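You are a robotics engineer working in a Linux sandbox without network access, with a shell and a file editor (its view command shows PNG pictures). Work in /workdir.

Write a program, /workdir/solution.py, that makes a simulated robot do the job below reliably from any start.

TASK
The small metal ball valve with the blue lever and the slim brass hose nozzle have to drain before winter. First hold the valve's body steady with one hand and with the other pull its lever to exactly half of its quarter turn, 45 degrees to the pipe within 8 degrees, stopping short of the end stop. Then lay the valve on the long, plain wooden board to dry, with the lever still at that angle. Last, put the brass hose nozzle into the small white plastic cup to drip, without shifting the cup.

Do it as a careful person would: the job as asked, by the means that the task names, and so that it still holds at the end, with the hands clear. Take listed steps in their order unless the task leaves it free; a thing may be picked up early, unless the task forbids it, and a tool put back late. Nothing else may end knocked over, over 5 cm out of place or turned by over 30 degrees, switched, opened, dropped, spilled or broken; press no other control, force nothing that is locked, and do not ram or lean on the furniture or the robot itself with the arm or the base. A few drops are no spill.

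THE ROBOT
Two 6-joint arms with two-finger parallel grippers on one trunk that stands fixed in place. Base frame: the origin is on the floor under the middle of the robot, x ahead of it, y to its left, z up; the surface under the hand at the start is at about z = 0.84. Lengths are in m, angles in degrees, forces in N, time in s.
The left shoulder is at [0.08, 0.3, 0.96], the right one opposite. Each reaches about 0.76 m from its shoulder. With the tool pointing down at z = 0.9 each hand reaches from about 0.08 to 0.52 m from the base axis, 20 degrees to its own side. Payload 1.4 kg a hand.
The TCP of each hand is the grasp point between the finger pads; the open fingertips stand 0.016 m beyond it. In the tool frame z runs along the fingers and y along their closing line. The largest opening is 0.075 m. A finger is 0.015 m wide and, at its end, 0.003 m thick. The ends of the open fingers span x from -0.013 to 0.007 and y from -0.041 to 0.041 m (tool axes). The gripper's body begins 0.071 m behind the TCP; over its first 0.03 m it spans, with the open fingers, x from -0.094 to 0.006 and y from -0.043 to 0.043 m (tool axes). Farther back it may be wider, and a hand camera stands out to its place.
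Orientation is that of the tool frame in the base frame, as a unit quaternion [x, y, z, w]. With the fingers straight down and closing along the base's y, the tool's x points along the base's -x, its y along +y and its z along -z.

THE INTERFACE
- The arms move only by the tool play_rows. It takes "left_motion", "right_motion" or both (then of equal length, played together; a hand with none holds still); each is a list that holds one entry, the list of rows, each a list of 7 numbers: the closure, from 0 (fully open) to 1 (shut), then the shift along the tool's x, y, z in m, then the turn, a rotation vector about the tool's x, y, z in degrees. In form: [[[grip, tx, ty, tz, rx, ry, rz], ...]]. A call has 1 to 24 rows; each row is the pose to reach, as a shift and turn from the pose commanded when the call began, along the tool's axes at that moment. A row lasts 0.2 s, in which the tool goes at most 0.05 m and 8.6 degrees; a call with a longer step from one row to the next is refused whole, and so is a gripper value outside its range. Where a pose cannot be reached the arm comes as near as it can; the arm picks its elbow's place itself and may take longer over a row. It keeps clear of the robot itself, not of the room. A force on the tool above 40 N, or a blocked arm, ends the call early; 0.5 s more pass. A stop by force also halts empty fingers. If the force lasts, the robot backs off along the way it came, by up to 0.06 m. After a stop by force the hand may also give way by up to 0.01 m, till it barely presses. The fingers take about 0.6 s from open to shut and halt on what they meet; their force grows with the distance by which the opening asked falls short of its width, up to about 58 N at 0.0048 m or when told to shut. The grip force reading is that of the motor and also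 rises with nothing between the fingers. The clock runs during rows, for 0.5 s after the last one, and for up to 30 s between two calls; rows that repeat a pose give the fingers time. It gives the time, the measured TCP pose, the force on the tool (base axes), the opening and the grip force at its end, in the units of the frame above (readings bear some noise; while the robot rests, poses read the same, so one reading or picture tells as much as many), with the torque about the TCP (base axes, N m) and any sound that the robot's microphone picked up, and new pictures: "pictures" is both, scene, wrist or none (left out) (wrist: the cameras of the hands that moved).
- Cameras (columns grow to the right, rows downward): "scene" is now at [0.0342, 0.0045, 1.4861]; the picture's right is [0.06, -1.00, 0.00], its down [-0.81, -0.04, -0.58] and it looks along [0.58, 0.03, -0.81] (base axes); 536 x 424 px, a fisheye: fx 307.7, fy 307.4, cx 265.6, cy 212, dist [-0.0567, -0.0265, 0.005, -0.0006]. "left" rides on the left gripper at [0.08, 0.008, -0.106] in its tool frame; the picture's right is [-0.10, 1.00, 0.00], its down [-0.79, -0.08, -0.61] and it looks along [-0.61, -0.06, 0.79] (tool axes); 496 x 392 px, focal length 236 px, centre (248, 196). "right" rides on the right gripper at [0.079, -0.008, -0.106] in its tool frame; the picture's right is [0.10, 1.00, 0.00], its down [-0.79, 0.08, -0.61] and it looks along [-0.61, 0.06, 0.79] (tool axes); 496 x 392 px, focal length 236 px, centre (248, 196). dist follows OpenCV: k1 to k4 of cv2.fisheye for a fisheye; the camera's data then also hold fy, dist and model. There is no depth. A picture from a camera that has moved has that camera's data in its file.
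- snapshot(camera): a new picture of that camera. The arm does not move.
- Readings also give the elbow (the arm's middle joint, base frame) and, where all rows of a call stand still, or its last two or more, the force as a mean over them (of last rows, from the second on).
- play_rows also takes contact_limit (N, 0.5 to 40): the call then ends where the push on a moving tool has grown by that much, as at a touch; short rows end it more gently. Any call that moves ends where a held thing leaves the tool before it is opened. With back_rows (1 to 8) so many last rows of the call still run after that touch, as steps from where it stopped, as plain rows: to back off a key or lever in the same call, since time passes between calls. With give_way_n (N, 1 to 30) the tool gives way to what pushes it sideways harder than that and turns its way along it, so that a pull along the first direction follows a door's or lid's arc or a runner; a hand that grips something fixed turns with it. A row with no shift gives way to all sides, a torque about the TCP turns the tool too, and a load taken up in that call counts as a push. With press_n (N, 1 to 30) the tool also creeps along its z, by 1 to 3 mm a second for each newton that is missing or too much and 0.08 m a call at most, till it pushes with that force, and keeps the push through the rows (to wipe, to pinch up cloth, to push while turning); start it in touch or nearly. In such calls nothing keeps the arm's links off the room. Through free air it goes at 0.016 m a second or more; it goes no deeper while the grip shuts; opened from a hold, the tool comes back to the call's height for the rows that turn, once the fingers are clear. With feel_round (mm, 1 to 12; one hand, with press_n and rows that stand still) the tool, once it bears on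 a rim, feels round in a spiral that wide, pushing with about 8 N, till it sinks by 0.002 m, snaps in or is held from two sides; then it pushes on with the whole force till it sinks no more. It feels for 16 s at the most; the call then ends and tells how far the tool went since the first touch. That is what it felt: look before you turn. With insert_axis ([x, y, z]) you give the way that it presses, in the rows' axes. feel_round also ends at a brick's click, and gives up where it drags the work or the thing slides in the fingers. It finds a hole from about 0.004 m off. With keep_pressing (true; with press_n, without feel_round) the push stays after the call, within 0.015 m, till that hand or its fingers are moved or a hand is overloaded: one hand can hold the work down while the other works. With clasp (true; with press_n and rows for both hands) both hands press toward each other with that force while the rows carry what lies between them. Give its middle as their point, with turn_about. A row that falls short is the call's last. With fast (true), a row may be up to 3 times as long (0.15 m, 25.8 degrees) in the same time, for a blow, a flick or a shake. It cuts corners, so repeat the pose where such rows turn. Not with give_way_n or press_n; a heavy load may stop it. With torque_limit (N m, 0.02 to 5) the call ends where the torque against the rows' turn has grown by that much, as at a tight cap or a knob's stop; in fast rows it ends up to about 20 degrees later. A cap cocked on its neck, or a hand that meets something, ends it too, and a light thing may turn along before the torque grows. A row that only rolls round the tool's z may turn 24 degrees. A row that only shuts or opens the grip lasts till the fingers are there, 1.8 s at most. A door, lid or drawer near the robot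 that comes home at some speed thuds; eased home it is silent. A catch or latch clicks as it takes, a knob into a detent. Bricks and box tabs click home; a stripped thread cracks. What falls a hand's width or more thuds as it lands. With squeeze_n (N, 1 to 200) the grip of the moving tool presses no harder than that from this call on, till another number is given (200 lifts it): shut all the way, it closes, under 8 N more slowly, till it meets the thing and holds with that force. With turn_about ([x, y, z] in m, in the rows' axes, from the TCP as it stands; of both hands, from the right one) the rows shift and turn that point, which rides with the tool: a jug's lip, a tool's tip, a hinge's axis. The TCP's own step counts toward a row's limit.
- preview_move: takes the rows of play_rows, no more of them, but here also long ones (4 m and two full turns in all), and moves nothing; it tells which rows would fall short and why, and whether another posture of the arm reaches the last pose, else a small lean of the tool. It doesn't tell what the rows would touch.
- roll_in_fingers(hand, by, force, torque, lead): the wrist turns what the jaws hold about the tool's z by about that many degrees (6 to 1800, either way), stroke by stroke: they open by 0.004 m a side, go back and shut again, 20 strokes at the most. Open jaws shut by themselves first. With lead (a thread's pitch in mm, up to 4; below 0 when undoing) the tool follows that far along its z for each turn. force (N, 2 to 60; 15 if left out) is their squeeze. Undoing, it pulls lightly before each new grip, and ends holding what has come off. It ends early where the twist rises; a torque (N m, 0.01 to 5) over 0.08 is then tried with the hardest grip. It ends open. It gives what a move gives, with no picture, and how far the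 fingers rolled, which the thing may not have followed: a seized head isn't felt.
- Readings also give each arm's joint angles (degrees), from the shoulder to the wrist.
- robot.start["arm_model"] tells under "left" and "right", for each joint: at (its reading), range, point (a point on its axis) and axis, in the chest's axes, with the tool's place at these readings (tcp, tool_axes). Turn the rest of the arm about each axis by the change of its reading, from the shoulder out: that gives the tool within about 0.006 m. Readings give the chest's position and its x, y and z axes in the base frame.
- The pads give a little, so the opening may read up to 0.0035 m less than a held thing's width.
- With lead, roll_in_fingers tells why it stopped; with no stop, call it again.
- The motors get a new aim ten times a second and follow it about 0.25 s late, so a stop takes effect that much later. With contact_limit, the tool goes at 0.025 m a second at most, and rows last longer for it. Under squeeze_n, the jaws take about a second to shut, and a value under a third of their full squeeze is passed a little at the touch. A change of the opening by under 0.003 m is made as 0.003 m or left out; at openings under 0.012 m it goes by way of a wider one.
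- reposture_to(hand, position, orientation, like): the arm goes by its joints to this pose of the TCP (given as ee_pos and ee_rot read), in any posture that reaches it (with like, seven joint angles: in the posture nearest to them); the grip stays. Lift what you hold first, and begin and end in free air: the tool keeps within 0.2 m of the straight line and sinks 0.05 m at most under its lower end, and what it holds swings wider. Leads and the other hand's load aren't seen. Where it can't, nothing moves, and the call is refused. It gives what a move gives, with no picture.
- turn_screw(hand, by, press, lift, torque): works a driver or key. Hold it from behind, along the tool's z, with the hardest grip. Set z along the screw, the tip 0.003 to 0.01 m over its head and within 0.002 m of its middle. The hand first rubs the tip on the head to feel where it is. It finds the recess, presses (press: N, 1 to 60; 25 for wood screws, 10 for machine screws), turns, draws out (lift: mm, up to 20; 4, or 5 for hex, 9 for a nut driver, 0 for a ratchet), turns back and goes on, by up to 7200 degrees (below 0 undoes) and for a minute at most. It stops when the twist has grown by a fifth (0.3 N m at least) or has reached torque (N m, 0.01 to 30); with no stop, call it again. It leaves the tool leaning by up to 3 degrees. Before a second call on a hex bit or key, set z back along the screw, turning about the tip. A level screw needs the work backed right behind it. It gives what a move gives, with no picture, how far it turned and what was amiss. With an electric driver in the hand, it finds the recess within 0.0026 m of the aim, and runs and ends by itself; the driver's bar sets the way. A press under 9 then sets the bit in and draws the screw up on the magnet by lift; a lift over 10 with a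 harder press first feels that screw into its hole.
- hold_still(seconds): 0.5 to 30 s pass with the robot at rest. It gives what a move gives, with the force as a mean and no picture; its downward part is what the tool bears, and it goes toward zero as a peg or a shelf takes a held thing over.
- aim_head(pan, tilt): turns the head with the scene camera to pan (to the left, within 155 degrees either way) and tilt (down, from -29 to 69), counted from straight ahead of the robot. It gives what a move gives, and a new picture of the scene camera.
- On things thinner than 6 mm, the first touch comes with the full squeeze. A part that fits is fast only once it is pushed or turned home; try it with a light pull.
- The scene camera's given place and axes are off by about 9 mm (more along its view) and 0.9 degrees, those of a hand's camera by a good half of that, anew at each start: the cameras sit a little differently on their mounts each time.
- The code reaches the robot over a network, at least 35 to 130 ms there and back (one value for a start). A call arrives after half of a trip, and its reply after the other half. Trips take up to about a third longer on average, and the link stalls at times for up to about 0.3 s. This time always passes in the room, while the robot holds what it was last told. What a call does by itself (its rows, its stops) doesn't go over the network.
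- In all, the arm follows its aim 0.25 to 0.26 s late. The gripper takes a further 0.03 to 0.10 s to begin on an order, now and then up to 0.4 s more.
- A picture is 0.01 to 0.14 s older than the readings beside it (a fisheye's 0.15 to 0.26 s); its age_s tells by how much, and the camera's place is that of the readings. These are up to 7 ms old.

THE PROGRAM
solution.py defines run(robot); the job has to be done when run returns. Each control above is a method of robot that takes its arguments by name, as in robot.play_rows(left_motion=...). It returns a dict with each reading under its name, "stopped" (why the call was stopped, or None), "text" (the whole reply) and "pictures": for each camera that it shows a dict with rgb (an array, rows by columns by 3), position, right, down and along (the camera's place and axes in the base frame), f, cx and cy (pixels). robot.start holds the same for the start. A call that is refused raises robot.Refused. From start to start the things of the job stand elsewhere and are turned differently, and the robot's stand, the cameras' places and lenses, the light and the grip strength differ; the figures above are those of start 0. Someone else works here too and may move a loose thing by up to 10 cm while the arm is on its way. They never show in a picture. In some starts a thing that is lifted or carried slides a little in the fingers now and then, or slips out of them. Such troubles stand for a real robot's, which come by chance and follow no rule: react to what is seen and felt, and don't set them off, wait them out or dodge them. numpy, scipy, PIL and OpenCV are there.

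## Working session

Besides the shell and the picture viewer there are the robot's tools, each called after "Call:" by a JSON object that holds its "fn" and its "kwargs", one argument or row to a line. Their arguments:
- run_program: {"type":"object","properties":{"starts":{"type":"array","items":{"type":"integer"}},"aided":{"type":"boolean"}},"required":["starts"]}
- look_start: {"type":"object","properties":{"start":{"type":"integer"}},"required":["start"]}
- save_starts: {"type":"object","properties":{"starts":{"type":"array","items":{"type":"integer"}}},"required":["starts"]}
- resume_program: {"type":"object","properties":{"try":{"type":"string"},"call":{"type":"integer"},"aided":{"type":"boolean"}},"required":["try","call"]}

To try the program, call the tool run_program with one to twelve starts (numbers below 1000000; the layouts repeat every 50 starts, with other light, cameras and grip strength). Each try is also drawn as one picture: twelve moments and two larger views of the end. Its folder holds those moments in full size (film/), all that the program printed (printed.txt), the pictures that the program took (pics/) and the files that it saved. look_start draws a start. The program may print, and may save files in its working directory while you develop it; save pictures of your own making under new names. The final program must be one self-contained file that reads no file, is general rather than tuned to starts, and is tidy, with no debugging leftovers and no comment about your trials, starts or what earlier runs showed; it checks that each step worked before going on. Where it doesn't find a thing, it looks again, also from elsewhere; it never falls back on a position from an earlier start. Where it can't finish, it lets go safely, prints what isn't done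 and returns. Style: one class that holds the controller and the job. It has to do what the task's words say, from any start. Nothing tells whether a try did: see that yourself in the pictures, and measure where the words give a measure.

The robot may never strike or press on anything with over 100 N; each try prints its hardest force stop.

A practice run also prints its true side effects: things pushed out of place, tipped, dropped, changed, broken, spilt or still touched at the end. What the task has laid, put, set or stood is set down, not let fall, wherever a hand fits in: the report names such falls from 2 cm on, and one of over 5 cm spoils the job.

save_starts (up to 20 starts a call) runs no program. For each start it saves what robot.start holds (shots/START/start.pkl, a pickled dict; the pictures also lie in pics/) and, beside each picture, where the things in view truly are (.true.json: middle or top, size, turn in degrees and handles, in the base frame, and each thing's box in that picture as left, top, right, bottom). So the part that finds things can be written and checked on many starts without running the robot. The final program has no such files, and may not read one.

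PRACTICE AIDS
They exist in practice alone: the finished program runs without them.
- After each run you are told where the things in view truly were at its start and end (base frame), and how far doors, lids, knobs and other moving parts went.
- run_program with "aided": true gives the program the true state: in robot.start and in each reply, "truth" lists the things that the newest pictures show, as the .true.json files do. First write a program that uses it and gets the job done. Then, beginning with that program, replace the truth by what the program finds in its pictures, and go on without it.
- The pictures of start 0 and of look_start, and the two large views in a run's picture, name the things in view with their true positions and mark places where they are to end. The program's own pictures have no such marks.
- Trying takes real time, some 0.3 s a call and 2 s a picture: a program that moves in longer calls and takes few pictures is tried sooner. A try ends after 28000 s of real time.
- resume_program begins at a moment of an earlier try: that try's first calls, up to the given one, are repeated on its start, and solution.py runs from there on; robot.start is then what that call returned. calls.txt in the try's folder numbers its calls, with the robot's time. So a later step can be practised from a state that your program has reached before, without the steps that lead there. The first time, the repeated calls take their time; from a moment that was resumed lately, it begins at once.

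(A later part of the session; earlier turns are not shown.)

```bash
cd /workdir && sed -n 400,760p src/e_job.py
```

```text
        """Cost, and first and last pose (valve's frame), of the push that best frees the valve for a grasp."""
        valve, options = self.things["valve"], []
        for end, side, stroke in product((-1, 1), (-1, 1), (0.028, 0.042)):
            heading, tilt = grid(range(0, 360, 10), (36, 42, 48))
            ahead = tool(heading, 90)[:, :3, 2]
            hands = frame(-0.003 * ahead) @ tool(heading, tilt)
            contact = 0.018 + 0.008 * abs(ahead[:, 1])
            paths = np.stack([shift(0.033 * end, side * (contact + gap), 0.023) @ hands
                              for gap in (0.013, -stroke)], 1)
            moves = valve @ np.concatenate([paths, shift(z=0.05) @ paths[:, :1]], 1)
            cost = self.burden("right", moves, 0, skip=("valve",))
            cost += HOPELESS * ((side * ahead[:, 1] > 0.2) | (end * ahead[:, 0] > 0.4))
            pivot = shift(x=-0.015 * end)
            turned = valve @ pivot @ turn("z", -end * side * np.degrees(np.arctan(stroke / 0.048))) @ inv(pivot)
            room = min(distance_to(name, pose, apply(turned, self.model("valve")["corners"])).min()
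                       for name, pose in self.things.items() if name != "valve")
            later = 1.5 + strain(room / 0.02) + self.choose_grasp("valve", turned).cost
            options.append((cost.min() + later, paths[cost.argmin()]))
        return min(options, key=lambda option: option[0])

    def choose_entry(self, hand, hold):
        """Cost and the hand's poses (above, inside; cup's frame) for standing the nozzle in the cup."""
        heading, lean = grid(range(-90, 91, 10), range(-15, 16, 5))
        ahead = turn("z", -bearing(inv(hold)[:3, 2]))
        above, inside = (shift(z=z) @ turn("z", heading) @ shift(x=-slope / 3000) @ turn("y", slope) @ ahead @ inv(hold)
                         for z, slope in ((0.086, lean), (0.005, np.maximum(lean, 0.4 * lean))))
        cup = frame(self.things["cup"][:3, 3])
        moves = np.stack([shift(z=0.025) @ cup @ above, cup @ inside], 1)
        cost = self.burden(hand, moves, 0.035, skip=("cup", "nozzle")) + (lean / 15) ** 2
        k = cost.argmin()
        return cost[k], above[k], inside[k]

    def choose_spot(self):
        """A pose on bare table for the load, from which it can be taken well."""
        load, picture = self.load, self.overview
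        x, y = grid(np.arange(0.4, 0.66, 0.025), np.arange(-0.3, 0.15, 0.03))
        patches = apply(shift(x, y, TABLE), block(*[np.linspace(-0.05, 0.05, 7)] * 2, [0]))
        colours = sample(picture["lab"], project(picture, apply(inv(picture["pose"]), patches)))
        odd = norm(colours - np.median(colours, axis=(0, 1)), axis=-1) > 20
        ground = 2 * odd.mean(1) + 10 * (colours[..., 0] < 45).mean(1)
        index, yaw = grid(np.flatnonzero(ground < ground.min() + 1), range(0, 360, 10))
        spots = shift(x[index], y[index], TABLE) @ turn("z", yaw) @ load.rest
        puts = self.put(spots)
        moves = np.stack([puts, shift(z=0.05) @ puts, puts @ shift(z=-0.05)], 1)
        room = np.min([distance_to(name, pose, spots[:, :3, 3]) for name, pose in self.things.items()], 0)
        cost = self.burden(load.hand, moves, 0.045, skip=(load.name,)) + ground[index] + 2 * strain(room / 0.08)
        cost += 2 * norm(puts[:, :3, 3] - self.pose(load.hand)[:3, 3], axis=1)
        best = (np.inf, None)
        for k in np.argsort(cost)[:900]:
            if cost[k] < best[0]:
                best = min(best, (cost[k] + self.choose_grasp(load.name, spots[k]).cost, k))
        return spots[best[1]]

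    def choose_posture(self, hold):
        """Pose in which the right hand holds the valve so that the left can work the lever."""
        random = np.random.default_rng(0)
        leftmost = min(0.12, max(self.things[name][1, 3] for name in ("board", "cup")) - 0.03)
        low, high = np.array([[0.45, -0.15, 0.88, 50, -35, -180], [0.57, leftmost, 1.05, 130, 35, 180]])
        draws = random.uniform(low, high, (4000, 6))
        for narrowing in (0.1, 0.05, 0.03, 0.015, 0):
            poses = frame(draws[:, :3], Rotation.from_euler("ZYX", draws[:, 3:], degrees=True).as_matrix())
            right = poses @ inv(hold)
            room = np.min([norm(draws[:, :2] - self.things[name][:2, 3], axis=1) for name in ("nozzle", "cup")], 0)
            cost = (self.burden("right", np.stack([right, shift(z=0.03) @ right], 1), self.width("right"))
                    + self.burden("left", shift(z=-0.015) @ poses[:, None] @ SWEEP, 0.04)
                    + strain(room / 0.15) + 4 * draws[:, 2] - 3 * draws[:, 0])
            draws = np.repeat(draws[np.argsort(cost)[:10]], 40, axis=0)
            draws = (draws + narrowing * (high - low) * random.normal(size=draws.shape)).clip(low, high)
        return poses[cost.argmin()]

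    def choose_rest(self):
        """Pose for the valve on the board's middle line that leaves room to fetch the nozzle."""
        options, yaw = [], np.arange(0, 360, 10)
        for along in (0, -0.03, 0.03, -0.05, 0.05):
            rests = self.things["board"] @ shift(along, 0, BOARD_TOP - TABLE) @ turn("z", yaw) @ self.load.rest
            puts = self.put(rests)
            moves = np.stack([puts, shift(z=0.06) @ puts, puts @ shift(z=-0.05)], 1)
            cost = self.burden("right", moves, 0.045, skip=("board",)) + 0.3 * np.sin(np.radians(yaw)) ** 2
            self.things["valve"] = rests[cost.argmin()]
            self.entry_costs.clear()
            later = min(self.choose_grasp("nozzle", self.things["nozzle"]).cost, 10)
            options.append((cost.min() + later + 6 * abs(along), self.things.pop("valve")))
        return min(options, key=lambda option: option[0])[1]

    # ------------------------------------------------------------ taking and setting down

    def check_hold(self):
        """Measures how the load sits in the fingers, in which it may have sagged or slid."""
        load = self.load
        picture = self.look(load.hand, load.name)
        guesses = picture["tool"] @ load.hold
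        if load.name == "valve":
            sag, roll = grid(range(-8, 33, 8), (0,) if load.rest[2, 2] > 0.9 else (-25, 0, 25))
            guesses = picture["tool"] @ turn("y", sag) @ load.hold @ rolled(roll)
        seen = self.sight(picture, load.name, guesses, 0.008, (0.003, 0.003, 0.005, 4, 4, 4), least=0.15)
        load.hold = inv(picture["tool"]) @ seen

    def put(self, rests):
        """The hand's poses that bring the load to rest; a valve that has sagged much stays askew."""
        load = self.load
        hands = shift(z=load.level) @ rests @ inv(load.hold)
        if load.name != "valve":
            return hands
        eased = hands @ turn("y", (np.degrees(np.arccos(-hands[..., 2, 2])) - 54).clip(0))
        corners = apply(load.hold, self.model("valve")["corners"])
        return shift(z=apply(hands, corners)[..., 2].min(-1) - apply(eased, corners)[..., 2].min(-1)) @ eased

    def nudge(self, path):
        """Turns the valve on the table by pushing one of its ends with the shut fingers."""
        self.closure["right"] = 1.0
        self.travel("right", shift(z=0.06) @ self.things["valve"] @ path[0])
        valve = self.sight(self.look("right"), "valve", self.things["valve"], 0.03)
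        self.settle("right", valve @ path[0], 0.004)
        valve = self.sight(self.look("right"), "valve", valve)
        self.settle("right", valve @ path[0], 0.003)
        self.glide("right", valve @ path[1], step=0.004)
        self.glide("right", shift(z=0.01) @ valve @ path[0])
        self.glide("right", shift(z=0.06) @ self.pose("right"))

    def take(self, grasp, seen):
        """Closes in on a thing by sight, grips it and lifts it."""
        name, hand = grasp.name, grasp.hand
        self.failed_grasps.append((hand, self.things[name] @ grasp.pose))
        self.closure[hand] = 1 - grasp.opening / WIDEST
        self.travel(hand, standoff(seen @ grasp.pose, 0.05))
        for back, reach, spread in ((0.025, 0.025, LOOSE), (0, 0.02, NEAR), (0, 0.012, NEAR)):
            seen = self.sight(self.look(hand), name, seen, reach, spread, least=0.35)
            self.relocate(name, seen)
            self.settle(hand, seen @ grasp.pose @ shift(z=-back), 0.003)
        if self.gap(hand, seen @ grasp.pose) > 0.025 or norm((self.pose(hand) - seen @ grasp.pose)[:3, 3]) > 0.01:
            raise RuntimeError(f"the hand does not get to the {name}")
        self.grip(hand, 0)
        if not 0.011 < self.width(hand) < 0.031:
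            raise RuntimeError(f"the fingers missed the {name}")
        self.failed_grasps.clear()
        self.load, grasp.origin, grasp.width = grasp, self.pose(hand), self.width(hand)
        grasp.level = self.middle(name, seen)[2] - self.middle(name, self.things.pop(name))[2]
        self.glide(hand, shift(z=0.05) @ self.pose(hand), step=0.008)
        self.check_hold()

    def pick(self, name):
        """Takes a thing up, or only turns it where that makes for a much better grasp."""
        grasp = self.choose_grasp(name, self.things[name])
        hand, self.closure[grasp.hand] = grasp.hand, 0.0
        self.travel(hand, eased(hand, standoff(self.things[name] @ grasp.pose, 0.085)))
        seen = self.find(hand, name)
        self.relocate(name, seen)
        grasp = self.choose_grasp(name, self.things[name])
        if name == "valve" and grasp.cost > DETOUR + 1.5 and self.things[name][2, 2] > 0.5:
            cost, path = self.choose_nudge()
            if cost < grasp.cost:
                return self.nudge(path)
        if grasp.cost > HOPELESS:
            raise RuntimeError(f"the {name} is out of reach")
        if grasp.hand != hand:
            self.park(hand)
            seen = self.things[name]
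        self.take(grasp, seen)

    def fetch(self, name):
        """Gets a thing into a grasp that suits the job, setting it down on the way if need be."""
        for _ in range(5):
            if not self.load:
                self.pick(name)
            if self.load and self.load.direct:
                return
            if self.load:
                spot = self.choose_spot()
                self.carry(spot)
                self.set_down(spot)
            self.survey(name)
        raise RuntimeError(f"no good grasp of the {name} was found")

    def carry(self, rest):
        """Brings the load a little above a pose."""
        self.travel(self.load.hand, shift(z=0.045) @ self.put(rest))
        self.check_hold()
        self.settle(self.load.hand, shift(z=0.03) @ self.put(rest), 0.006)

    def set_down(self, rest):
        load = self.load
        self.lower(self.put(rest))
        self.things[load.name] = self.pose(load.hand) @ load.hold
        self.let_go(load.hand, 0.024)

    def let_go(self, hand, wider, back=0.05):
        """Opens the fingers, at first just enough for a load to settle between them, and withdraws."""
        width = self.width(hand)
        if self.holds(hand):
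            self.load = None
            self.grip(hand, width + 0.005)
        self.grip(hand, width + wider)
        self.glide(hand, eased(hand, shift(z=0.03) @ self.pose(hand) @ shift(z=-back)), step=0.01)

    def recover(self, keep):
        """After a mishap: frees the hands, except (with keep) one that still holds its load well."""
        self.reading = self.robot.hold_still(seconds=0.5)
        if self.load and self.width(self.load.hand) < 0.005:
            self.load = None
        if self.load:
            keep = keep and self.width(self.load.hand) > self.load.width - 0.003
            self.load.width = self.width(self.load.hand)
        for hand in SIDE:
            if not self.holds(hand):
                if self.pose(hand)[2, 3] < 1.0 or self.width(hand) < 0.03:
                    self.let_go(hand, max(0, 0.04 - self.width(hand)))
                self.park(hand)
        if self.load and not keep:
            hand, origin = self.load.hand, self.load.origin
            if norm((self.pose(hand) - origin)[:2, 3]) > 0.03:
                self.travel(hand, shift(z=0.05) @ origin)
            self.lower(origin)
            self.let_go(hand, 0.024)

    # ------------------------------------------------------------ the lever

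    def read_lever(self, valve):
        """Measures the lever from two sides. Returns the valve's pose."""
        hold, angles = self.load.hold, []
        guesses = shift(z=(-0.024, 0, 0.024))[:, None] @ valve @ inv(hold) @ turn("y", (-8, 0, 10, 20)) @ hold
        for side in (25, 0):
            self.settle("left", valve @ turn("z", -side) @ PINCH @ shift(z=-0.06), 0.008)
            picture = self.look("left", "valve")
            pose = inv(picture["pose"]) @ self.sight(picture, "valve", guesses, 0.03, least=0.3)
            score, angle, pose = fit_lever(picture, pose)
            if score < 0.45:
                raise RuntimeError("the lever does not show clearly")
            guesses = valve = picture["pose"] @ pose
            angles.append(angle)
            self.lever = round(np.mean(angles))
        return valve

    def present_valve(self):
        """Holds the valve where the left hand can swing the lever, allowing for how it is seen to sit."""
        hold, self.closure["left"] = self.load.hold, 1 - 0.04 / WIDEST
        for _ in range(3):
            planned = self.choose_posture(hold)
            self.travel("right", planned @ inv(hold))
            self.settle("right", planned @ inv(hold), 0.006)
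            self.travel("left", planned @ turn("z", -25) @ PINCH @ shift(z=-0.1))
            valve = self.read_lever(planned)
            if self.burden("left", (valve @ SWEEP)[None], 0.04)[0] < 0.7:
                return valve
            hold = inv(self.pose("right")) @ valve
            self.glide("left", eased("left", self.pose("left") @ shift(z=-0.08)))
        raise RuntimeError("the left hand cannot follow the lever")

    def pull_lever(self, valve, lift, slack):
        """Pinches the lever, swings it about the stem to the goal, and lets go of it."""
        pinch = turn("z", -self.lever) @ shift(z=lift) @ PINCH
        self.settle("left", valve @ pinch @ shift(z=-0.055), 0.006)
        for back in (0.025, 0):
            self.settle("left", valve @ pinch @ shift(z=-back))
            valve = self.sight(self.look("left", "valve"), "valve", valve)
        self.settle("left", valve @ pinch)
        self.grip("left", 0)
        if 0.011 < self.width("left") < 0.017:
            way = LEVER_GOAL - self.lever
            end = way + slack * np.sign(way)
            angles = np.r_[np.linspace(0, end, int(abs(end) / 3) + 2)[1:], end, np.linspace(end, way, 3)]
            self.play("left", valve @ turn("z", -angles) @ inv(valve) @ self.pose("left"))
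            self.lever = LEVER_GOAL
        self.grip("left", 0.034)
        self.glide("left", self.pose("left") @ shift(z=-0.055))
        return valve

    def set_lever(self):
        valve, slack = self.present_valve(), 3
        if self.lever <= 4:  # it rests against its stop
            self.lever = 0
        for lift in (0, -0.003, 0.003, -0.005, 0.005):
            wanted = LEVER_GOAL - self.lever
            if abs(wanted) <= 3:
                break
            valve = self.read_lever(self.pull_lever(valve, lift, slack))
            if abs(LEVER_GOAL - self.lever - wanted) > 1 or abs(wanted) < 10:
                slack = np.clip(slack + (LEVER_GOAL - self.lever) * np.sign(wanted), 1, slack + 4)
        if abs(self.lever - LEVER_GOAL) > 4:
            raise RuntimeError("the lever does not come to its angle")
        self.glide("left", self.pose("left") @ shift(z=-0.04))
        self.park("left")

    # ------------------------------------------------------------ the steps

    def lay_valve(self):
        rest = self.choose_rest()
        self.carry(rest)
        self.set_down(rest)
        self.survey("board", "valve")
        ends = apply(self.things["valve"], block((-0.03, 0.03), (0,), (0.017,))) * [1, 1, 0] + [0, 0, TABLE]
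        if any(self.support("valve", *ends[:, :2].T) < BOARD_TOP):
            raise RuntimeError("the valve is not on the board")

    def drain_valve(self):
        self.survey("board", "valve", "nozzle", "cup")
        self.fetch("valve")
        self.set_lever()
        self.lay_valve()

    def stand_nozzle(self):
        hand, cup = self.load.hand, self.things["cup"]
        above = self.choose_entry(hand, self.load.hold)[1]
        self.travel(hand, eased(hand, shift(z=0.015) @ cup @ frame(-0.055 * above[:3, 2] * [1, 1, 0]) @ above))
        self.check_hold()
        _, above, inside = self.choose_entry(hand, self.load.hold)
        for goal, reach, least in ((shift(z=0.005) @ above, 0.035, 0.35), (above, 0.015, 0.3), (shift(z=0.04) @ inside, 0.012, 0.3)):
            score, seen = self.fit(self.look(hand), "cup", cup, reach, (0.01, 0.01, 0.01, 3, 3, 1))
            if score > least:
                cup = frame(apply(seen, [0, 0, 0.06])) @ shift(z=-0.06)
            else:
                self.confirm_cup()
            self.settle(hand, cup @ goal, 0.004)
            if norm((self.pose(hand) - cup @ goal)[:3, 3]) > 0.014:
                raise RuntimeError("the nozzle does not go into the cup")
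        self.lower(cup @ inside)
        self.things["nozzle"] = self.pose(hand) @ self.load.hold
        self.let_go(hand, 0.014, back=0)

    def drain_nozzle(self):
        if not self.load and self.nozzle_in_cup():
            return
        self.survey("nozzle", "cup")
        self.fetch("nozzle")
        self.stand_nozzle()
        if not self.nozzle_in_cup():
            raise RuntimeError("the nozzle is not in the cup")

    def attempt(self, step):
        """Tries a step until it works. Returns what went wrong if it never does."""
        for number in range(8):
            try:
                return step()
            except (RuntimeError, self.robot.Refused) as error:
                trouble = error
            for _ in range(3):
                with suppress(RuntimeError, self.robot.Refused):
                    self.recover(keep=number % 2 == 0)
                    break
        return trouble

    def run(self):
        steps = {"checking the cameras": self.calibrate,
                 "setting the lever and laying the valve on the board": self.drain_valve,
                 "putting the nozzle into the cup": self.drain_nozzle}
        for number, step in enumerate(steps.values()):
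            trouble = self.attempt(step)
            if trouble:
                print(f"Not done: {'; '.join(list(steps)[number:])} ({trouble}).")
                return
        print("Done.")


def run(robot):
    Job(robot).run()
```

```bash
cd /workdir && cat dev/dbg.py dev/sum.py dev/edit.py dev/build.sh; cat dev/fits.py; ls runs | tail
```

```text
# ======== development logging ========
import pickle, time, traceback
_STACK = []; _LOG = open('log.txt', 'w'); _REC = []; _depth = [0]; _JOB = []
def _p(*a): print('  ' * _depth[0] + ' '.join(map(str, a)), file=_LOG, flush=True)
def _s(x):
    if isinstance(x, np.ndarray) and x.shape == (4, 4):
        return '[%d %d %d|%d %d %d]' % (*np.round(x[:3, 3] * 1000), *np.round(Rotation.from_matrix(x[:3, :3]).as_euler('ZYX', degrees=True)))
    if isinstance(x, np.ndarray): return str(np.round(x, 3).tolist()) if x.size < 8 else 'arr'
    if isinstance(x, dict): return '{}'
    if isinstance(x, SimpleNamespace): return '<%s %s c%.2f o%d %s %s>' % (x.name, x.hand, x.cost, x.opening * 1000, 'D' if x.direct else '-', _s(x.pose))
    if isinstance(x, (tuple, list)): return '(' + ' '.join(map(_s, x)) + ')'
    if isinstance(x, float): return '%.3f' % x
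    return str(x)
def _wrap(name, quiet=False):
    f = getattr(Job, name, None)
    if f is None: return
    def g(self, *a, **k):
        _JOB[:] = [self]
        if not quiet: _p('>', name, *map(_s, a), 't=%.0f' % self.reading['t'], '#%d' % _N[0]); _depth[0] += 1
        _STACK.append(name)
        try: r = f(self, *a, **k)
        except Exception as e:
            if not getattr(e, '_told', 0): _p('! %s: %r' % ('/'.join(_STACK), e)); e._told = 1
            raise
        finally:
            _STACK.pop()
            if not quiet: _depth[0] -= 1
        if name in ('settle', 'travel'):
            _p(name, a[0][0], _s(a[1]), 'miss', np.round((self.pose(a[0]) - a[1])[:3, 3] * 1000).astype(int).tolist(), 'clear %d' % (1000 * self.clearance(a[0], self.pose(a[0]), self.width(a[0]))), '#%d' % _N[0])
        elif name == 'grip': _p('grip', a[0][0], self.width(a[0]))
        elif name == 'calibrate': _p('mount', *[np.round(m * 1000, 1) for m in self.mount_error.values()])
        elif name == 'check_hold': _p('hold', _s(inv(self.load.hold)), self.width(self.load.hand))
        elif name == 'read_lever': _p('lever', self.lever)
        elif name == 'survey': _p(*[n + _s(t) for n, t in self.things.items()])
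        elif name == 'relocate': _p('head_error', _s(self.head_error), _s(self.things[a[0]]))
        elif name == 'choose_grasp':
            if not _busy[0]: _p(name, _s(r))
        elif r is not None: _p('=', name, _s(r))
        return r
    setattr(Job, name, g)
_busy = [0]; _N = [0]
def _mute(name):
    f = getattr(Job, name, None)
    if f is None: return
    def g(self, *a, **k):
        _busy[0] += 1
        try: return f(self, *a, **k)
        finally: _busy[0] -= 1
    setattr(Job, name, g)
for _n in 'choose_spot choose_rest choose_nudge'.split(): _mute(_n)
for _n in 'survey pick take nudge set_down lower set_lever pull_lever lay_valve drain_valve drain_nozzle stand_nozzle present_valve recover confirm_cup nozzle_in_cup reposture'.split(): _wrap(_n)
for _n in 'calibrate relocate find settle travel grip check_hold read_lever choose_grasp choose_spot choose_rest choose_posture choose_nudge'.split(): _wrap(_n, True)
_search = search
def search(picture, model, poses, *a, **k):
    score, pose = _search(picture, model, poses, *a, **k)
    _REC.append(dict(pic={k: v for k, v in picture.items() if k not in ('lab', 'slopes', 'colour', 'free', 'tints')}, free=picture['free'].astype(bool), name=model['name'],
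                     lever=_JOB[0].lever if _JOB else 0, where=list(_STACK), poses=poses if len(poses) < 40 else None, args=a, pose=pose, score=score))
    mid = model['middle']; near = min(poses, key=lambda T: norm(apply(T, mid) - apply(pose, mid)) + norm(T[:3, :3] - pose[:3, :3]) / 20)
    _p('fit%d' % (len(_REC) - 1), model['name'], '%.2f' % score, _s(pose), 'd', np.round((apply(pose, mid) - apply(poses[len(poses) // 2] if len(poses) < 40 else near, mid)) * 1000).astype(int).tolist())
    return score, pose
class _Robot:
    def __init__(self, robot): self._r = robot; self.start = robot.start; self.Refused = robot.Refused; self._seen = {}
    def __getattr__(self, name):
        def call(**k):
            r = getattr(self._r, name)(**k); _N[0] += 1
            for l in r['text'].split('\n'):
                if 'short' in l or 'sound' in l.lower() or 'heard' in l: _p('~', l[:150])
            if r.get('stopped'): _p('~ STOP', r['stopped'])
            if name == 'play_rows' and _depth[0] and _TRACE[0]:
                h = 'left' if 'left_motion' in k else 'right'; _p('.', np.round(np.array(r[h + '_ee_pos']) * 1000, 1).tolist())
            for t in r.get('truth', []):
                n = t['name']
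                if n in ('ball valve', 'ball valve lever', 'hose nozzle', 'mixing cup', 'oak shelf board'):
                    v = t['now'] if 'now' in t else (t['centre'], t['yaw'], t['tilt'])
                    if self._seen.get(n) != v: _p('   TRUE', n, v); self._seen[n] = v
            return r
        return call
_TRACE = [0]
_lower = Job.lower
def _lower2(self, *a, **k):
    _TRACE[0] = 1
    try: return _lower(self, *a, **k)
    finally: _TRACE[0] = 0
Job.lower = _lower2
_run = run
def run(robot):
    try: _run(_Robot(robot))
    except Exception: _p(traceback.format_exc()[-700:]); print(traceback.format_exc()[-300:])
    finally: pickle.dump(_REC, open('rec.pkl', 'wb'))
# python3 dev/sum.py 020 -> one block per try
import sys,glob,re,ast,numpy as np
for pat in sys.argv[1:]:
  for d in sorted(glob.glob(f'/workdir/runs/{pat}*')):
    L=open(d+'/log.txt').read().split('\n'); T={}; T0={}; ev=[]; low=None; sc={}; cur='ball valve'; before='?'
    def add(e):
        if not ev or ev[-1]!=e: ev.append(e)
    for i,l in enumerate(L):
        s=l.strip(); m=re.match(r'TRUE (.*?) ([\(\-\d].*)',s)
        if m:
            n=m[1]; v=ast.literal_eval(m[2]); T[n]=v; T0.setdefault(n,v)
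        elif s.startswith('> lower'): low=1
        elif s.startswith('grip') and low: low=None; add('rel(%s)'%before)
        elif s.startswith('!'): low=None; add('\n   !%d '%(i+1)+re.sub(r'drain_\w+/|RuntimeError|[()\']','',s[2:])[:100]+'\n  ')
        elif s.startswith('~'): add('~'+re.sub(r'; short.*|\(1 is.*','',re.sub(r'.*\(row \d+: ','',s))[:28])
        elif s.startswith('lever'): add('L%s/%s'%(s.split()[1],T.get('ball valve lever')))
        elif s.startswith('> take'): g=s.split(); add('take:%s,%s,%s,%s,%s'%(g[2][1],g[3][0],g[4],g[5],g[6])); cur='ball valve' if 'valve' in g[2] else 'hose nozzle'
        elif s.startswith('hold'): g=re.findall(r'-?[\d.]+',s); add('h[%s %s %s|%s w%.0f]'%(g[0],g[1],g[2],g[4],float(g[6])*1000))
        elif s.startswith('> nudge'): add('NUDGE')
        elif s.startswith('> repost'): add('HOP')
        if low and s.startswith('.'):
            v=T.get(cur); before='z%s t%s'%(v[0][2],v[2]) if v else '?'
    cup=np.hypot(*(np.array(T['mixing cup'][0])-T0['mixing cup'][0])[:2])*1000 if 'mixing cup' in T else -1
    P=open(d+'/printed.txt').read().strip()
    print(d.split('/')[-1],P[:8],'cup %.0f'%cup); print('  ',' '.join(ev)[:1500])
import re
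def sub(path, old, new, count=1):
    p='/workdir/src/'+path; s=open(p).read()
    assert old in s, old[:60]
    open(p,'w').write(s.replace(old,new,count))
def method(name, text, path='e_job.py', indent='    '):
    """replace a whole def"""
    p='/workdir/src/'+path; s=open(p).read()
    m=re.search(r'^%sdef %s\(.*?(?=^\n*%s(def |# ---|@)|^\n*(def |class |# ---)|\Z)'%(indent,name,indent), s, re.S|re.M)
    assert m, name
    open(p,'w').write(s[:m.start()]+text.strip('\n')+'\n'+s[m.end():] if text else s[:m.start()]+s[m.end():].lstrip('\n'))
#!/bin/bash
# dev/build.sh [debug file]
cd /workdir; cat src/a_head.py src/b_shapes.py src/c_vision.py src/d_arm.py src/e_job.py "$@" > solution.py
# python3 dev/fits.py run idx... -> overlay montage
import sys,pickle,glob; sys.path.insert(0,'/workdir')
for f in ('a_head','b_shapes','c_vision'): exec(open(f'/workdir/src/{f}.py').read())
def load(run): return pickle.load(open(glob.glob(f'/workdir/runs/*{run}*')[0]+'/rec.pkl','rb'))
def pic(r):
    p=prepare(r['pic']); p['pose']=r['pic']['pose']; p['free']=r['free'].astype(np.float32); return p
def tile(r,label,pose=None,W=380,H=380):
    p=pic(r); M=shape(r['name'],r['lever'] if r['name']=='valve' else 0); T=inv(p['pose'])@(r['pose'] if pose is None else pose)
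    u=outline(p,M,T)[1]; c=(u.min(0)+u.max(0))/2; k=min(5,W/max(60,1.5*np.ptp(u,axis=0).max())); k=max(k,.8)
    c=c.clip([W/k/3,H/k/3],[p['rgb'].shape[1]-W/k/3,p['rgb'].shape[0]-H/k/3])
    A=np.array([[k,0,W/2-k*c[0]],[0,k,H/2-k*c[1]]]); rgb=p['rgb'].copy(); rgb[...,1][~r['free']]//=2; rgb[...,1][~r['free']]+=40
    im=cv2.warpAffine(rgb,A,(W,H),flags=cv2.INTER_CUBIC)
    for q in u*k+A[:,2]: cv2.circle(im,(int(q[0]*16),int(q[1]*16)),16,(255,0,255),-1,cv2.LINE_AA,4)
    cv2.putText(im,label,(3,15),0,.5,(255,0,0),1,16); return im[...,::-1]
def sheet(t,cols=4):
    cols=min(cols,len(t)); t+=[t[0]*0]*(-len(t)%cols); cv2.imwrite('/workdir/pics/m.png',np.vstack([np.hstack(t[i:i+cols]) for i in range(0,len(t),cols)]))
if __name__=='__main__':
    t=[]
    for a in sys.argv[1:]:
        if '_' in a: R=load(a); run=a
        else: t.append(tile(R[int(a)],f"{run} {a} {R[int(a)]['score']:.2f}"))
    sheet(t)
026_start10
026_start13
026_start22
026_start4
026_start7
026_start8
027_start10
027_start4
027_start7
027_start8
```

Call:
{"fn": "run_program", "kwargs": {
  "starts": [4,7,8,10],
  "aided": true
}}

```text
start 4: the program ran to its end; ended at 158 s after 117 calls; force stops 0; side effects: none; picture: runs/028_start4/film.png
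truly, at the start (base frame, m): ball valve middle [0.545, -0.069, 0.862], turned 50.0 degrees; ball valve lever middle [0.555, -0.057, 0.888], turned to 0.0 degrees (shut 90.0, open 0.0); oak shelf board middle [0.428, 0.065, 0.85], turned -172.0 degrees; hose nozzle middle [0.738, -0.109, 0.882], turned -158.0 degrees; mixing cup middle [0.62, 0.061, 0.873], turned -25.0 degrees; chore list middle [0.485, -0.38, 0.84], its own corners [[0.534, -0.306, 0.84], [0.424, -0.315, 0.84], [0.436, -0.455, 0.84], [0.546, -0.445, 0.84]], 100% lying open; tin of paste wax middle [0.68, -0.36, 0.853], turned 90.0 degrees; sanding block middle [0.69, -0.2, 0.855], turned 90.0 degrees; wheel cloth middle [0.627, -0.547, 0.843], its own corners [[0.696, -0.622, 0.844], [0.699, -0.483, 0.843], [0.561, -0.475, 0.845], [0.558, -0.614, 0.843]], 100% lying open
truly, at the end (base frame, m): ball valve middle [0.431, 0.068, 0.882], turned 9.0 degrees; ball valve lever middle [0.443, 0.059, 0.908], turned to 43.0 degrees (shut 90.0, open 0.0); oak shelf board middle [0.428, 0.065, 0.85], turned -172.0 degrees; hose nozzle middle [0.623, 0.065, 0.887], turned -136.0 degrees; mixing cup middle [0.621, 0.063, 0.873], turned -25.0 degrees; chore list middle [0.485, -0.38, 0.84], its own corners [[0.534, -0.306, 0.84], [0.424, -0.315, 0.84], [0.436, -0.455, 0.84], [0.546, -0.445, 0.84]], 100% lying open; trailer hubcap middle [0.39, -0.65, 0.853], turned -90.0 degrees; tin of paste wax middle [0.68, -0.36, 0.853], turned 90.0 degrees; wheel cloth middle [0.627, -0.547, 0.843], its own corners [[0.696, -0.622, 0.844], [0.699, -0.483, 0.843], [0.561, -0.475, 0.845], [0.558, -0.614, 0.843]], 100% lying open; sanding block middle [0.69, -0.2, 0.855], turned 90.0 degrees
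truly, parts that move: ball valve lever turns from 90 (shut) to 0 (open) degrees: 0 at the start, 0 to 43 on the way, 43 at the end; second garage door section turns from -4 (shut) to 100 (open) degrees: 0 at the start, 0 to 0 on the way, 0 at the end
Done.

start 7: the program ran to its end; ended at 247 s after 158 calls; force stops 0; side effects: none; picture: runs/028_start7/film.png
truly, at the start (base frame, m): ball valve middle [0.59, -0.078, 0.862], turned -145.0 degrees; ball valve lever middle [0.578, -0.087, 0.888], turned to 0.0 degrees (shut 90.0, open 0.0); oak shelf board middle [0.442, 0.145, 0.85], turned 94.0 degrees; hose nozzle middle [0.577, 0.022, 0.882], turned 159.0 degrees; mixing cup middle [0.572, 0.205, 0.873], turned -4.0 degrees; chore list middle [0.585, -0.28, 0.84], its own corners [[0.634, -0.206, 0.84], [0.524, -0.215, 0.84], [0.536, -0.355, 0.84], [0.646, -0.345, 0.84]], 100% lying open; trailer hubcap middle [0.49, -0.55, 0.853], turned -90.0 degrees; wheel cloth middle [0.727, -0.447, 0.843], its own corners [[0.796, -0.522, 0.844], [0.799, -0.383, 0.843], [0.661, -0.375, 0.845], [0.658, -0.514, 0.843]], 100% lying open; tin of paste wax middle [0.78, -0.26, 0.853], turned 90.0 degrees; waxing brush middle [0.741, 0.107, 0.882], turned 90.0 degrees; sanding block middle [0.79, -0.1, 0.855], turned 90.0 degrees
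truly, at the end (base frame, m): ball valve middle [0.453, 0.095, 0.882], turned 51.0 degrees; ball valve lever middle [0.468, 0.097, 0.908], turned to 43.6 degrees (shut 90.0, open 0.0); oak shelf board middle [0.442, 0.145, 0.85], turned 94.0 degrees; hose nozzle middle [0.575, 0.202, 0.887], turned 87.0 degrees; mixing cup middle [0.572, 0.203, 0.873], turned -4.0 degrees; trailer hubcap middle [0.49, -0.55, 0.853], turned -90.0 degrees; chore list middle [0.585, -0.28, 0.84], its own corners [[0.634, -0.206, 0.84], [0.524, -0.215, 0.84], [0.536, -0.355, 0.84], [0.646, -0.345, 0.84]], 100% lying open; wheel cloth middle [0.727, -0.447, 0.843], its own corners [[0.796, -0.522, 0.844], [0.799, -0.383, 0.843], [0.661, -0.375, 0.845], [0.658, -0.514, 0.843]], 100% lying open
truly, parts that move: ball valve lever turns from 90 (shut) to 0 (open) degrees: 0 at the start, 0 to 43.6 on the way, 43.6 at the end
Done.

start 8: the program ran to its end; ended at 225 s after 145 calls; force stops 0; side effects: none; picture: runs/028_start8/film.png
truly, at the start (base frame, m): ball valve middle [0.655, -0.067, 0.862], turned -112.0 degrees; ball valve lever middle [0.65, -0.081, 0.888], turned to 0.0 degrees (shut 90.0, open 0.0); oak shelf board middle [0.475, 0.099, 0.85], turned 98.0 degrees; hose nozzle middle [0.63, 0.136, 0.882], turned -107.0 degrees; mixing cup middle [0.623, 0.046, 0.873], turned 150.0 degrees; chore list middle [0.585, -0.28, 0.84], its own corners [[0.634, -0.206, 0.84], [0.524, -0.215, 0.84], [0.536, -0.355, 0.84], [0.646, -0.345, 0.84]], 100% lying open; trailer hubcap middle [0.49, -0.55, 0.853], turned -90.0 degrees; wheel cloth middle [0.727, -0.447, 0.843], its own corners [[0.796, -0.522, 0.844], [0.799, -0.383, 0.843], [0.661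, -0.375, 0.845], [0.658, -0.514, 0.843]], 100% lying open; tin of paste wax middle [0.78, -0.26, 0.853], turned 90.0 degrees; sanding block middle [0.79, -0.1, 0.855], turned 90.0 degrees
truly, at the end (base frame, m): ball valve middle [0.475, 0.11, 0.882], turned 77.0 degrees; ball valve lever middle [0.487, 0.118, 0.908], turned to 43.7 degrees (shut 90.0, open 0.0); oak shelf board middle [0.475, 0.099, 0.85], turned 98.0 degrees; hose nozzle middle [0.63, 0.044, 0.886], turned -106.0 degrees; mixing cup middle [0.625, 0.044, 0.873], turned 150.0 degrees; trailer hubcap middle [0.49, -0.55, 0.853], turned -90.0 degrees; chore list middle [0.585, -0.28, 0.84], its own corners [[0.634, -0.206, 0.84], [0.524, -0.215, 0.84], [0.536, -0.355, 0.84], [0.646, -0.345, 0.84]], 100% lying open; wheel cloth middle [0.727, -0.447, 0.843], its own corners [[0.796, -0.522, 0.844], [0.799, -0.383, 0.843], [0.661, -0.375, 0.845], [0.658, -0.514, 0.843]], 100% lying open
truly, parts that move: ball valve lever turns from 90 (shut) to 0 (open) degrees: 0 at the start, 0 to 43.7 on the way, 43.7 at the end; spray bottle trigger turns from 0 (shut) to 20 (open) degrees: -0 at the start, -0 to -0 on the way, -0 at the end
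Done.

start 10: the program ran to its end; ended at 328 s after 111 calls; force stops 0; side effects: none; picture: runs/028_start10/film.png
truly, at the start (base frame, m): ball valve middle [0.528, -0.04, 0.862], turned 81.0 degrees; ball valve lever middle [0.53, -0.025, 0.888], turned to 0.0 degrees (shut 90.0, open 0.0); oak shelf board middle [0.453, 0.141, 0.85], turned -71.0 degrees; hose nozzle middle [0.702, 0.117, 0.882], turned -81.0 degrees; mixing cup middle [0.621, 0.075, 0.873], turned -77.0 degrees; chore list middle [0.585, -0.23, 0.84], its own corners [[0.634, -0.156, 0.84], [0.524, -0.165, 0.84], [0.536, -0.305, 0.84], [0.646, -0.295, 0.84]], 100% lying open; trailer hubcap middle [0.49, -0.5, 0.853], turned -90.0 degrees; wheel cloth middle [0.727, -0.397, 0.843], its own corners [[0.796, -0.472, 0.844], [0.799, -0.333, 0.843], [0.661, -0.325, 0.845], [0.658, -0.464, 0.843]], 100% lying open; tin of paste wax middle [0.78, -0.21, 0.853], turned 90.0 degrees; waxing brush middle [0.77, 0.116, 0.882], turned 90.0 degrees
truly, at the end (base frame, m): ball valve middle [0.576, -0.249, 0.856], turned 3.0 degrees; ball valve lever middle [0.592, -0.273, 0.849], turned to -0.0 degrees (shut 90.0, open 0.0); oak shelf board middle [0.453, 0.141, 0.85], turned -71.0 degrees; hose nozzle middle [0.702, 0.117, 0.882], turned -81.0 degrees; mixing cup middle [0.621, 0.075, 0.873], turned -77.0 degrees; trailer hubcap middle [0.49, -0.5, 0.853], turned -90.0 degrees; chore list middle [0.582, -0.237, 0.84], its own corners [[0.63, -0.162, 0.84], [0.52, -0.172, 0.84], [0.534, -0.312, 0.84], [0.644, -0.301, 0.84]], 100% lying open; wheel cloth middle [0.727, -0.397, 0.843], its own corners [[0.796, -0.472, 0.844], [0.799, -0.333, 0.843], [0.661, -0.325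, 0.845], [0.658, -0.464, 0.843]], 100% lying open
truly, parts that move: ball valve lever turns from 90 (shut) to 0 (open) degrees: 0 at the start, 0 to 0 on the way, -0 at the end; spray bottle trigger turns from 0 (shut) to 20 (open) degrees: -0 at the start, -0 to -0 on the way, -0 at the end
Not done: setting the lever and laying the valve on the board; putting the nozzle into the cup (the valve is not where it was).
```

```bash
cd /workdir && python3 dev/sum.py 028
```

```text
028_start10 Not done cup 0
   take:v,r,c0.00,o75,D 
   !37 pick/take: the valve is not where it was
   take:v,r,c0.00,o75,D h[-30 0 22|41 w26] ~~ STOP stopped in row 8 (rig 
   !77 set_lever/present_valve/travel: the valve slipped
   take:v,r,c0.00,o75,D h[-31 0 23|39 w26] ~~ heard: thud ~~ STOP stopped in row 9 (rig 
   !120 set_lever/present_valve/travel: the valve slipped
   
   !138 pick/find: the valve is not where it was
   
   !156 pick/find: the valve is not where it was
   
   !174 pick/find: the valve is not where it was
   
   !192 pick/find: the valve is not where it was
   
   !210 pick/find: the valve is not where it was
  
028_start4 Done. cup 2
   take:v,r,c0.00,o75,D h[-30 0 19|41 w26] L0/0.0 L42/43.0 h[-32 0 19|41 w26] rel(z0.883 t4) take:n,r,c0.81,o75,D ~the arm is stretched h[-11 -6 64|65 w17] h[4 2 59|61 w17] rel(z0.887 t2)
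028_start7 Done. cup 2
   take:v,r,c3.00,o75,- h[32 0 25|39 w26] h[33 0 25|39 w26] rel(z0.864 t5) take:v,r,c0.34,o75,D h[-28 0 24|27 w26] L2/0.0 L0/0.0 L42/43.6 h[-28 0 24|30 w26] rel(z0.883 t4) take:n,l,c0.00,o75,D h[6 1 60|49 w16] h[7 2 59|49 w16] rel(z0.887 t2)
028_start8 Done. cup 3
   take:v,r,c3.32,o75,- h[35 0 19|35 w26] h[34 0 18|42 w26] rel(z0.863 t4) take:v,r,c0.25,o75,D h[-29 0 17|33 w26] L1/0.0 L44/43.7 h[-29 -1 18|39 w26] rel(z0.883 t4) take:n,l,c0.08,o75,D h[1 -1 63|59 w16] h[1 -1 64|59 w16] rel(z0.887 t4)
```

View /workdir/runs/028_start10/film.png

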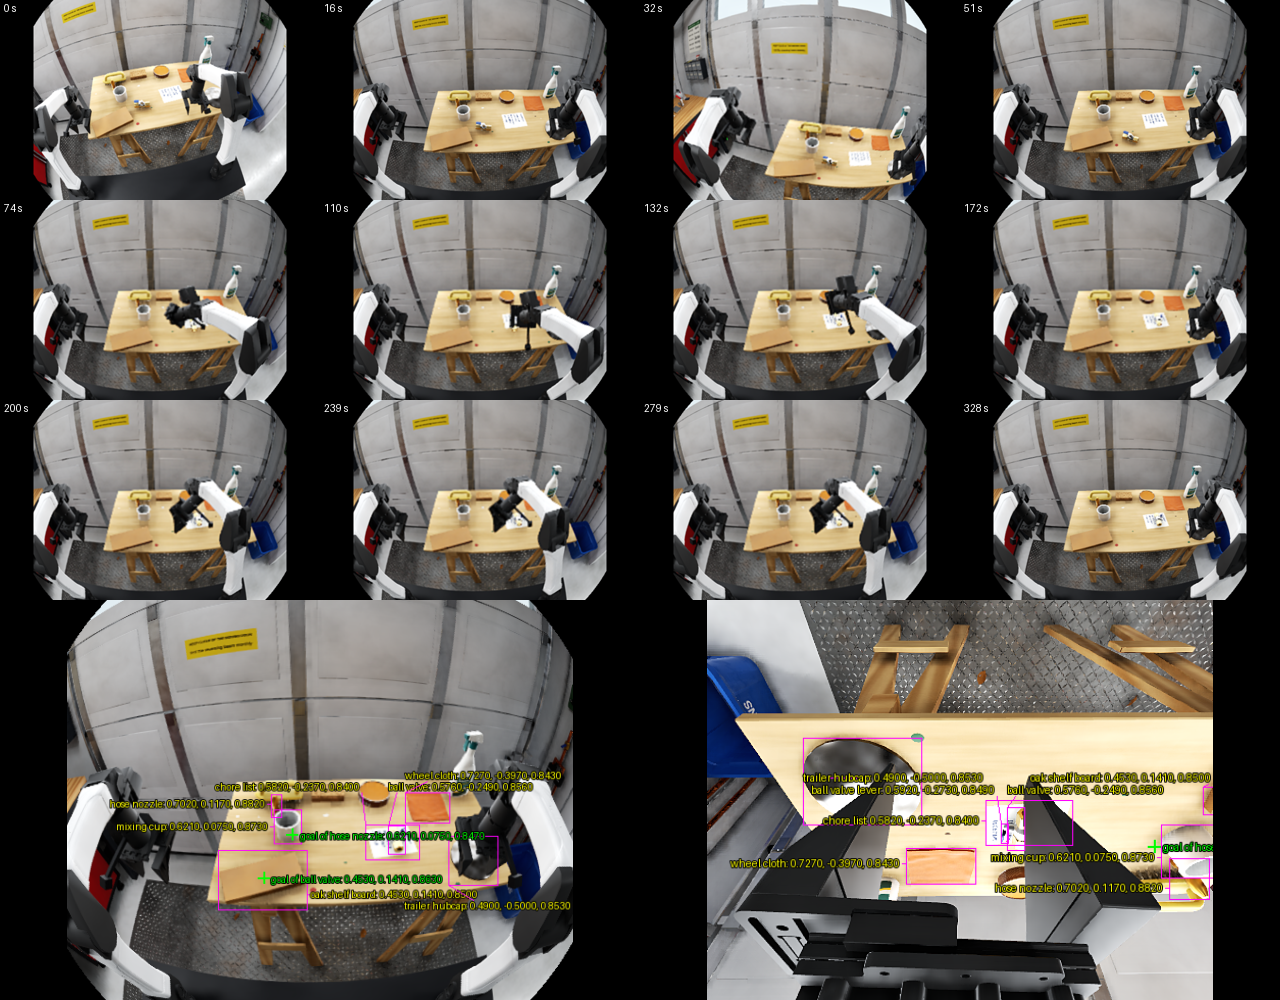

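```bash
cd /workdir && sed -n 38,160p runs/028_start10/log.txt | cut -c1-220; cat runs/028_start10/calls.txt | sed -n 28,70p | cut -c1-150
```

```text
> recover t=40 #24
  grip r 0.0749
  travel r [330 -360 1030|180 10 180] miss [2, 1, 4] clear 175 #28
> drain_valve t=49 #28
  > survey board valve nozzle cup t=49 #28
    fit8 board 0.67 [453 152 840|110 0 0] d [23, -8, 0]
    fit9 valve 0.51 [461 -62 840|65 0 0] d [31, 18, 0]
    fit10 nozzle 0.33 [701 129 840|0 0 0] d [31, -31, 0]
    fit11 nozzle 0.30 [706 141 856|-180 82 178] d [-2, -18, 0]
    fit12 cup 0.67 [623 88 841|0 0 0] d [33, 8, 1]
  board[453 152 840|110 0 0] valve[461 -62 840|65 0 0] nozzle[701 129 840|0 0 0] cup[623 88 840|0 0 0]
  > pick valve t=50 #30
    choose_grasp <valve right c0.00 o75 D [-31 0 21|-180 40 -180]>
    travel r [425 -140 952|-115 40 180] miss [1, -4, 5] clear 65 #31
    fit13 valve 0.63 [463 -60 848|71 -3 -4] d [0, 2, 4]
    = find [463 -60 848|71 -3 -4]
    head_error [0.006, -0.001, 0.0] [461 -61 840|71 0 0]
    choose_grasp <valve right c0.00 o75 D [-31 0 21|-180 40 -180]>
    > take <valve right c0.00 o75 D [-31 0 21|-180 40 -180]> [463 -60 848|71 -3 -4] t=61 #32
      travel r [437 -121 919|-106 43 -174] miss [-1, 0, -2] clear 27 #33
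      fit14 valve 0.60 [461 -64 850|70 -2 -5] d [-3, -4, 2]
      head_error [0.009, 0.003, 0.0] [458 -64 840|70 0 0]
      settle r [441 -109 888|-105 42 -173] miss [-1, 1, -1] clear 18 #36
      fit15 valve 0.57 [459 -66 850|70 -2 -5] d [-2, -2, 0]
      head_error [0.011, 0.005, 0.0] [456 -66 840|70 0 0]
      settle r [446 -95 869|-106 42 -173] miss [-1, 0, -2] clear 8 #39
      fit16 valve 0.53 [458 -65 849|70 -2 -5] d [-1, 1, -1]
      head_error [0.012, 0.004, 0.0] [455 -65 840|70 0 0]
      settle r [445 -95 868|-106 42 -174] miss [1, -1, -1] clear 8 #40
         TRUE ball valve ([0.456, -0.073, 0.862], 66.0, 0)
      grip r 0.0257
         TRUE ball valve ([0.448, -0.078, 0.889], 66.0, 4)
      fit17 valve 0.48 [449 -71 877|70 1 -2] d [0, -1, 12]
      hold [-30 0 22|-180 41 179] 0.0257
  > set_lever t=71 #43
    > present_valve t=71 #43
      = choose_posture [509 56 928|76 -17 -74]
      ~ STOP stopped in row 8 (right hand): the held thing left the tool; the commanded pose is now the measured one
         TRUE ball valve ([0.538, -0.21, 0.862], 1.0, 0)
      ! drain_valve/set_lever/present_valve/travel: RuntimeError('the valve slipped')
> recover t=74 #44
  grip r 0.0399
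  travel r [330 -360 1030|180 10 180] miss [2, 3, 3] clear 175 #48
> drain_valve t=83 #48
  > survey board valve nozzle cup t=83 #48
    fit18 board 0.68 [447 149 840|110 0 0] d [17, -11, 0]
    fit19 valve 0.43 [541 -202 840|2 0 0] d [31, 38, 0]
    fit20 valve 0.44 [714 72 861|108 0 105] d [-20, -2, 0]
    fit21 nozzle 0.35 [697 127 839|0 0 0] d [27, -33, -1]
    fit22 nozzle 0.30 [698 137 856|-180 82 177] d [-10, -21, 0]
    fit23 cup 0.65 [618 85 841|0 0 0] d [28, 5, 1]
  board[447 149 840|110 0 0] nozzle[697 127 840|0 0 0] cup[618 85 840|0 0 0] valve[541 -202 840|2 0 0]
  > pick valve t=84 #50
    choose_grasp <valve right c0.00 o75 D [-31 0 21|180 40 180]>
    travel r [456 -205 952|-178 40 -180] miss [0, -3, 5] clear 64 #51
    fit24 valve 0.55 [543 -205 850|7 -2 -3] d [0, -2, 6]
    fit25 valve 0.55 [542 -205 850|7 -2 -3] d [0, -2, 4]
    = find [543 -205 850|7 -2 -3]
    head_error [0.012, 0.006, 0.0] [542 -204 840|7 0 0]
    choose_grasp <valve right c0.00 o75 D [-31 0 21|180 40 180]>
    > take <valve right c0.00 o75 D [-31 0 21|180 40 180]> [543 -205 850|7 -2 -3] t=110 #52
      travel r [478 -210 921|-171 42 -177] miss [1, -1, 0] clear 27 #53
      fit26 valve 0.50 [540 -208 851|7 -3 -2] d [-3, -3, 1]
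      head_error [0.014, 0.009, 0.0] [539 -207 840|7 0 0]
      settle r [492 -212 888|-171 43 -177] miss [-1, 2, 1] clear 18 #55
      fit27 valve 0.44 [540 -207 849|6 -3 -3] d [0, 0, -1]
      head_error [0.014, 0.009, 0.0] [539 -206 840|6 0 0]
      settle r [508 -210 869|-171 43 -176] miss [3, 0, 1] clear 11 #58
      fit28 valve 0.43 [539 -209 848|6 -3 -3] d [-2, -1, -1]
      head_error [0.016, 0.01, 0.0] [537 -208 840|6 0 0]
      settle r [507 -211 868|-172 42 -176] miss [2, 0, 2] clear 10 #63
         TRUE ball valve ([0.538, -0.21, 0.863], 2.0, 0)
      grip r 0.0257
         TRUE ball valve ([0.526, -0.213, 0.894], 2.0, 3)
      fit29 valve 0.54 [527 -211 881|7 1 -3] d [0, 0, 12]
      hold [-31 0 23|180 39 -180] 0.0257
  > set_lever t=124 #66
    > present_valve t=124 #66
      = choose_posture [536 49 928|89 -15 -76]
      ~ heard: thud
      ~ STOP stopped in row 9 (right hand): the held thing left the tool; the commanded pose is now the measured one
         TRUE ball valve ([0.576, -0.249, 0.856], 3.0, 105)
      ! drain_valve/set_lever/present_valve/travel: RuntimeError('the valve slipped')
> recover t=127 #67
  grip r 0.0399
  travel r [330 -360 1030|180 10 180] miss [-1, 0, 6] clear 178 #71
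> drain_valve t=135 #71
  > survey board valve nozzle cup t=135 #71
    fit30 board 0.67 [443 143 840|110 0 0] d [13, -17, 0]
    fit31 valve 0.18 [556 -248 840|-17 0 0] d [-34, -8, 0]
    fit32 valve 0.44 [710 67 861|108 0 105] d [-24, -8, 0]
    fit33 nozzle 0.35 [691 121 840|0 0 0] d [21, -39, 0]
    fit34 nozzle 0.28 [694 132 856|-180 82 177] d [-14, -26, 0]
    fit35 cup 0.67 [614 79 841|0 0 0] d [24, 0, 1]
  board[443 143 840|110 0 0] nozzle[691 121 840|0 0 0] cup[614 80 840|0 0 0] valve[710 67 861|108 0 105]
  > pick valve t=136 #73
    choose_grasp <valve right c329.16 o75 D [-31 9 19|-127 33 -71]>
    travel r [451 -98 955|-126 30 152] miss [0, -2, 4] clear 86 #74
    fit36 valve 0.28 [755 33 891|105 -1 107] d [45, -35, 25]
    fit37 valve 0.24 [752 48 881|89 0 104] d [35, -26, 2]
    ! drain_valve/pick/find: RuntimeError('the valve is not where it was')
> recover t=161 #75
  grip r 0.0749
  travel r [330 -360 1030|180 10 180] miss [4, -2, -1] clear 171 #79
> drain_valve t=172 #79
  > survey board valve nozzle cup t=172 #79
    fit38 board 0.68 [443 143 840|110 0 0] d [13, -17, 0]
    fit39 valve 0.19 [555 -248 840|-17 0 0] d [-35, -8, 0]
    fit40 valve 0.44 [711 67 861|108 0 105] d [-24, -8, 0]
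    fit41 nozzle 0.36 [693 121 839|0 0 0] d [23, -39, -1]
    fit42 nozzle 0.31 [695 132 856|-180 82 177] d [-14, -26, 0]
    fit43 cup 0.67 [614 79 841|0 0 0] d [24, 0, 1]
  board[443 143 840|110 0 0] nozzle[693 121 840|0 0 0] cup[614 80 840|0 0 0] valve[711 67 861|108 0 105]
  > pick valve t=173 #81
    choose_grasp <valve right c331.52 o75 D [-31 9 19|-127 33 -71]>
    travel r [450 -98 955|-126 30 152] miss [0, -6, 1] clear 84 #82
    fit44 valve 0.22 [744 42 867|106 -2 107] d [34, -25, 0]
    fit45 valve 0.23 [750 38 881|90 1 103] d [32, -36, 2]
    ! drain_valve/pick/find: RuntimeError('the valve is not where it was')
> recover t=200 #83
  grip r 0.0749
  travel r [330 -360 1030|180 10 180] miss [0, 0, -3] clear 169 #87
> drain_valve t=211 #87
28 49.3 s play_rows
29 50.5 s aim_head
30 50.6 s snapshot
31 61.3 s play_rows
32 61.4 s snapshot
33 62.9 s play_rows
34 63.1 s snapshot
35 64.4 s play_rows
36 65.2 s play_rows
37 65.3 s snapshot
38 66.3 s play_rows
39 67.1 s play_rows
40 67.2 s snapshot
41 69.0 s play_rows
42 71.0 s play_rows
43 71.1 s snapshot
44 73.8 s play_rows
45 74.9 s hold_still
46 76.5 s play_rows
47 78.6 s play_rows
48 83.4 s play_rows
49 84.5 s aim_head
50 84.6 s snapshot
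51 110.4 s play_rows
52 110.4 s snapshot
53 113.3 s play_rows
54 113.3 s snapshot
55 114.6 s play_rows
56 114.7 s snapshot
57 115.7 s play_rows
58 116.5 s play_rows
59 116.5 s snapshot
60 117.4 s play_rows
61 118.2 s play_rows
62 118.9 s play_rows
63 119.7 s play_rows
64 121.5 s play_rows
65 123.5 s play_rows
66 123.5 s snapshot
67 127.0 s play_rows
68 128.0 s hold_still
69 129.6 s play_rows
70 131.8 s play_rows
```

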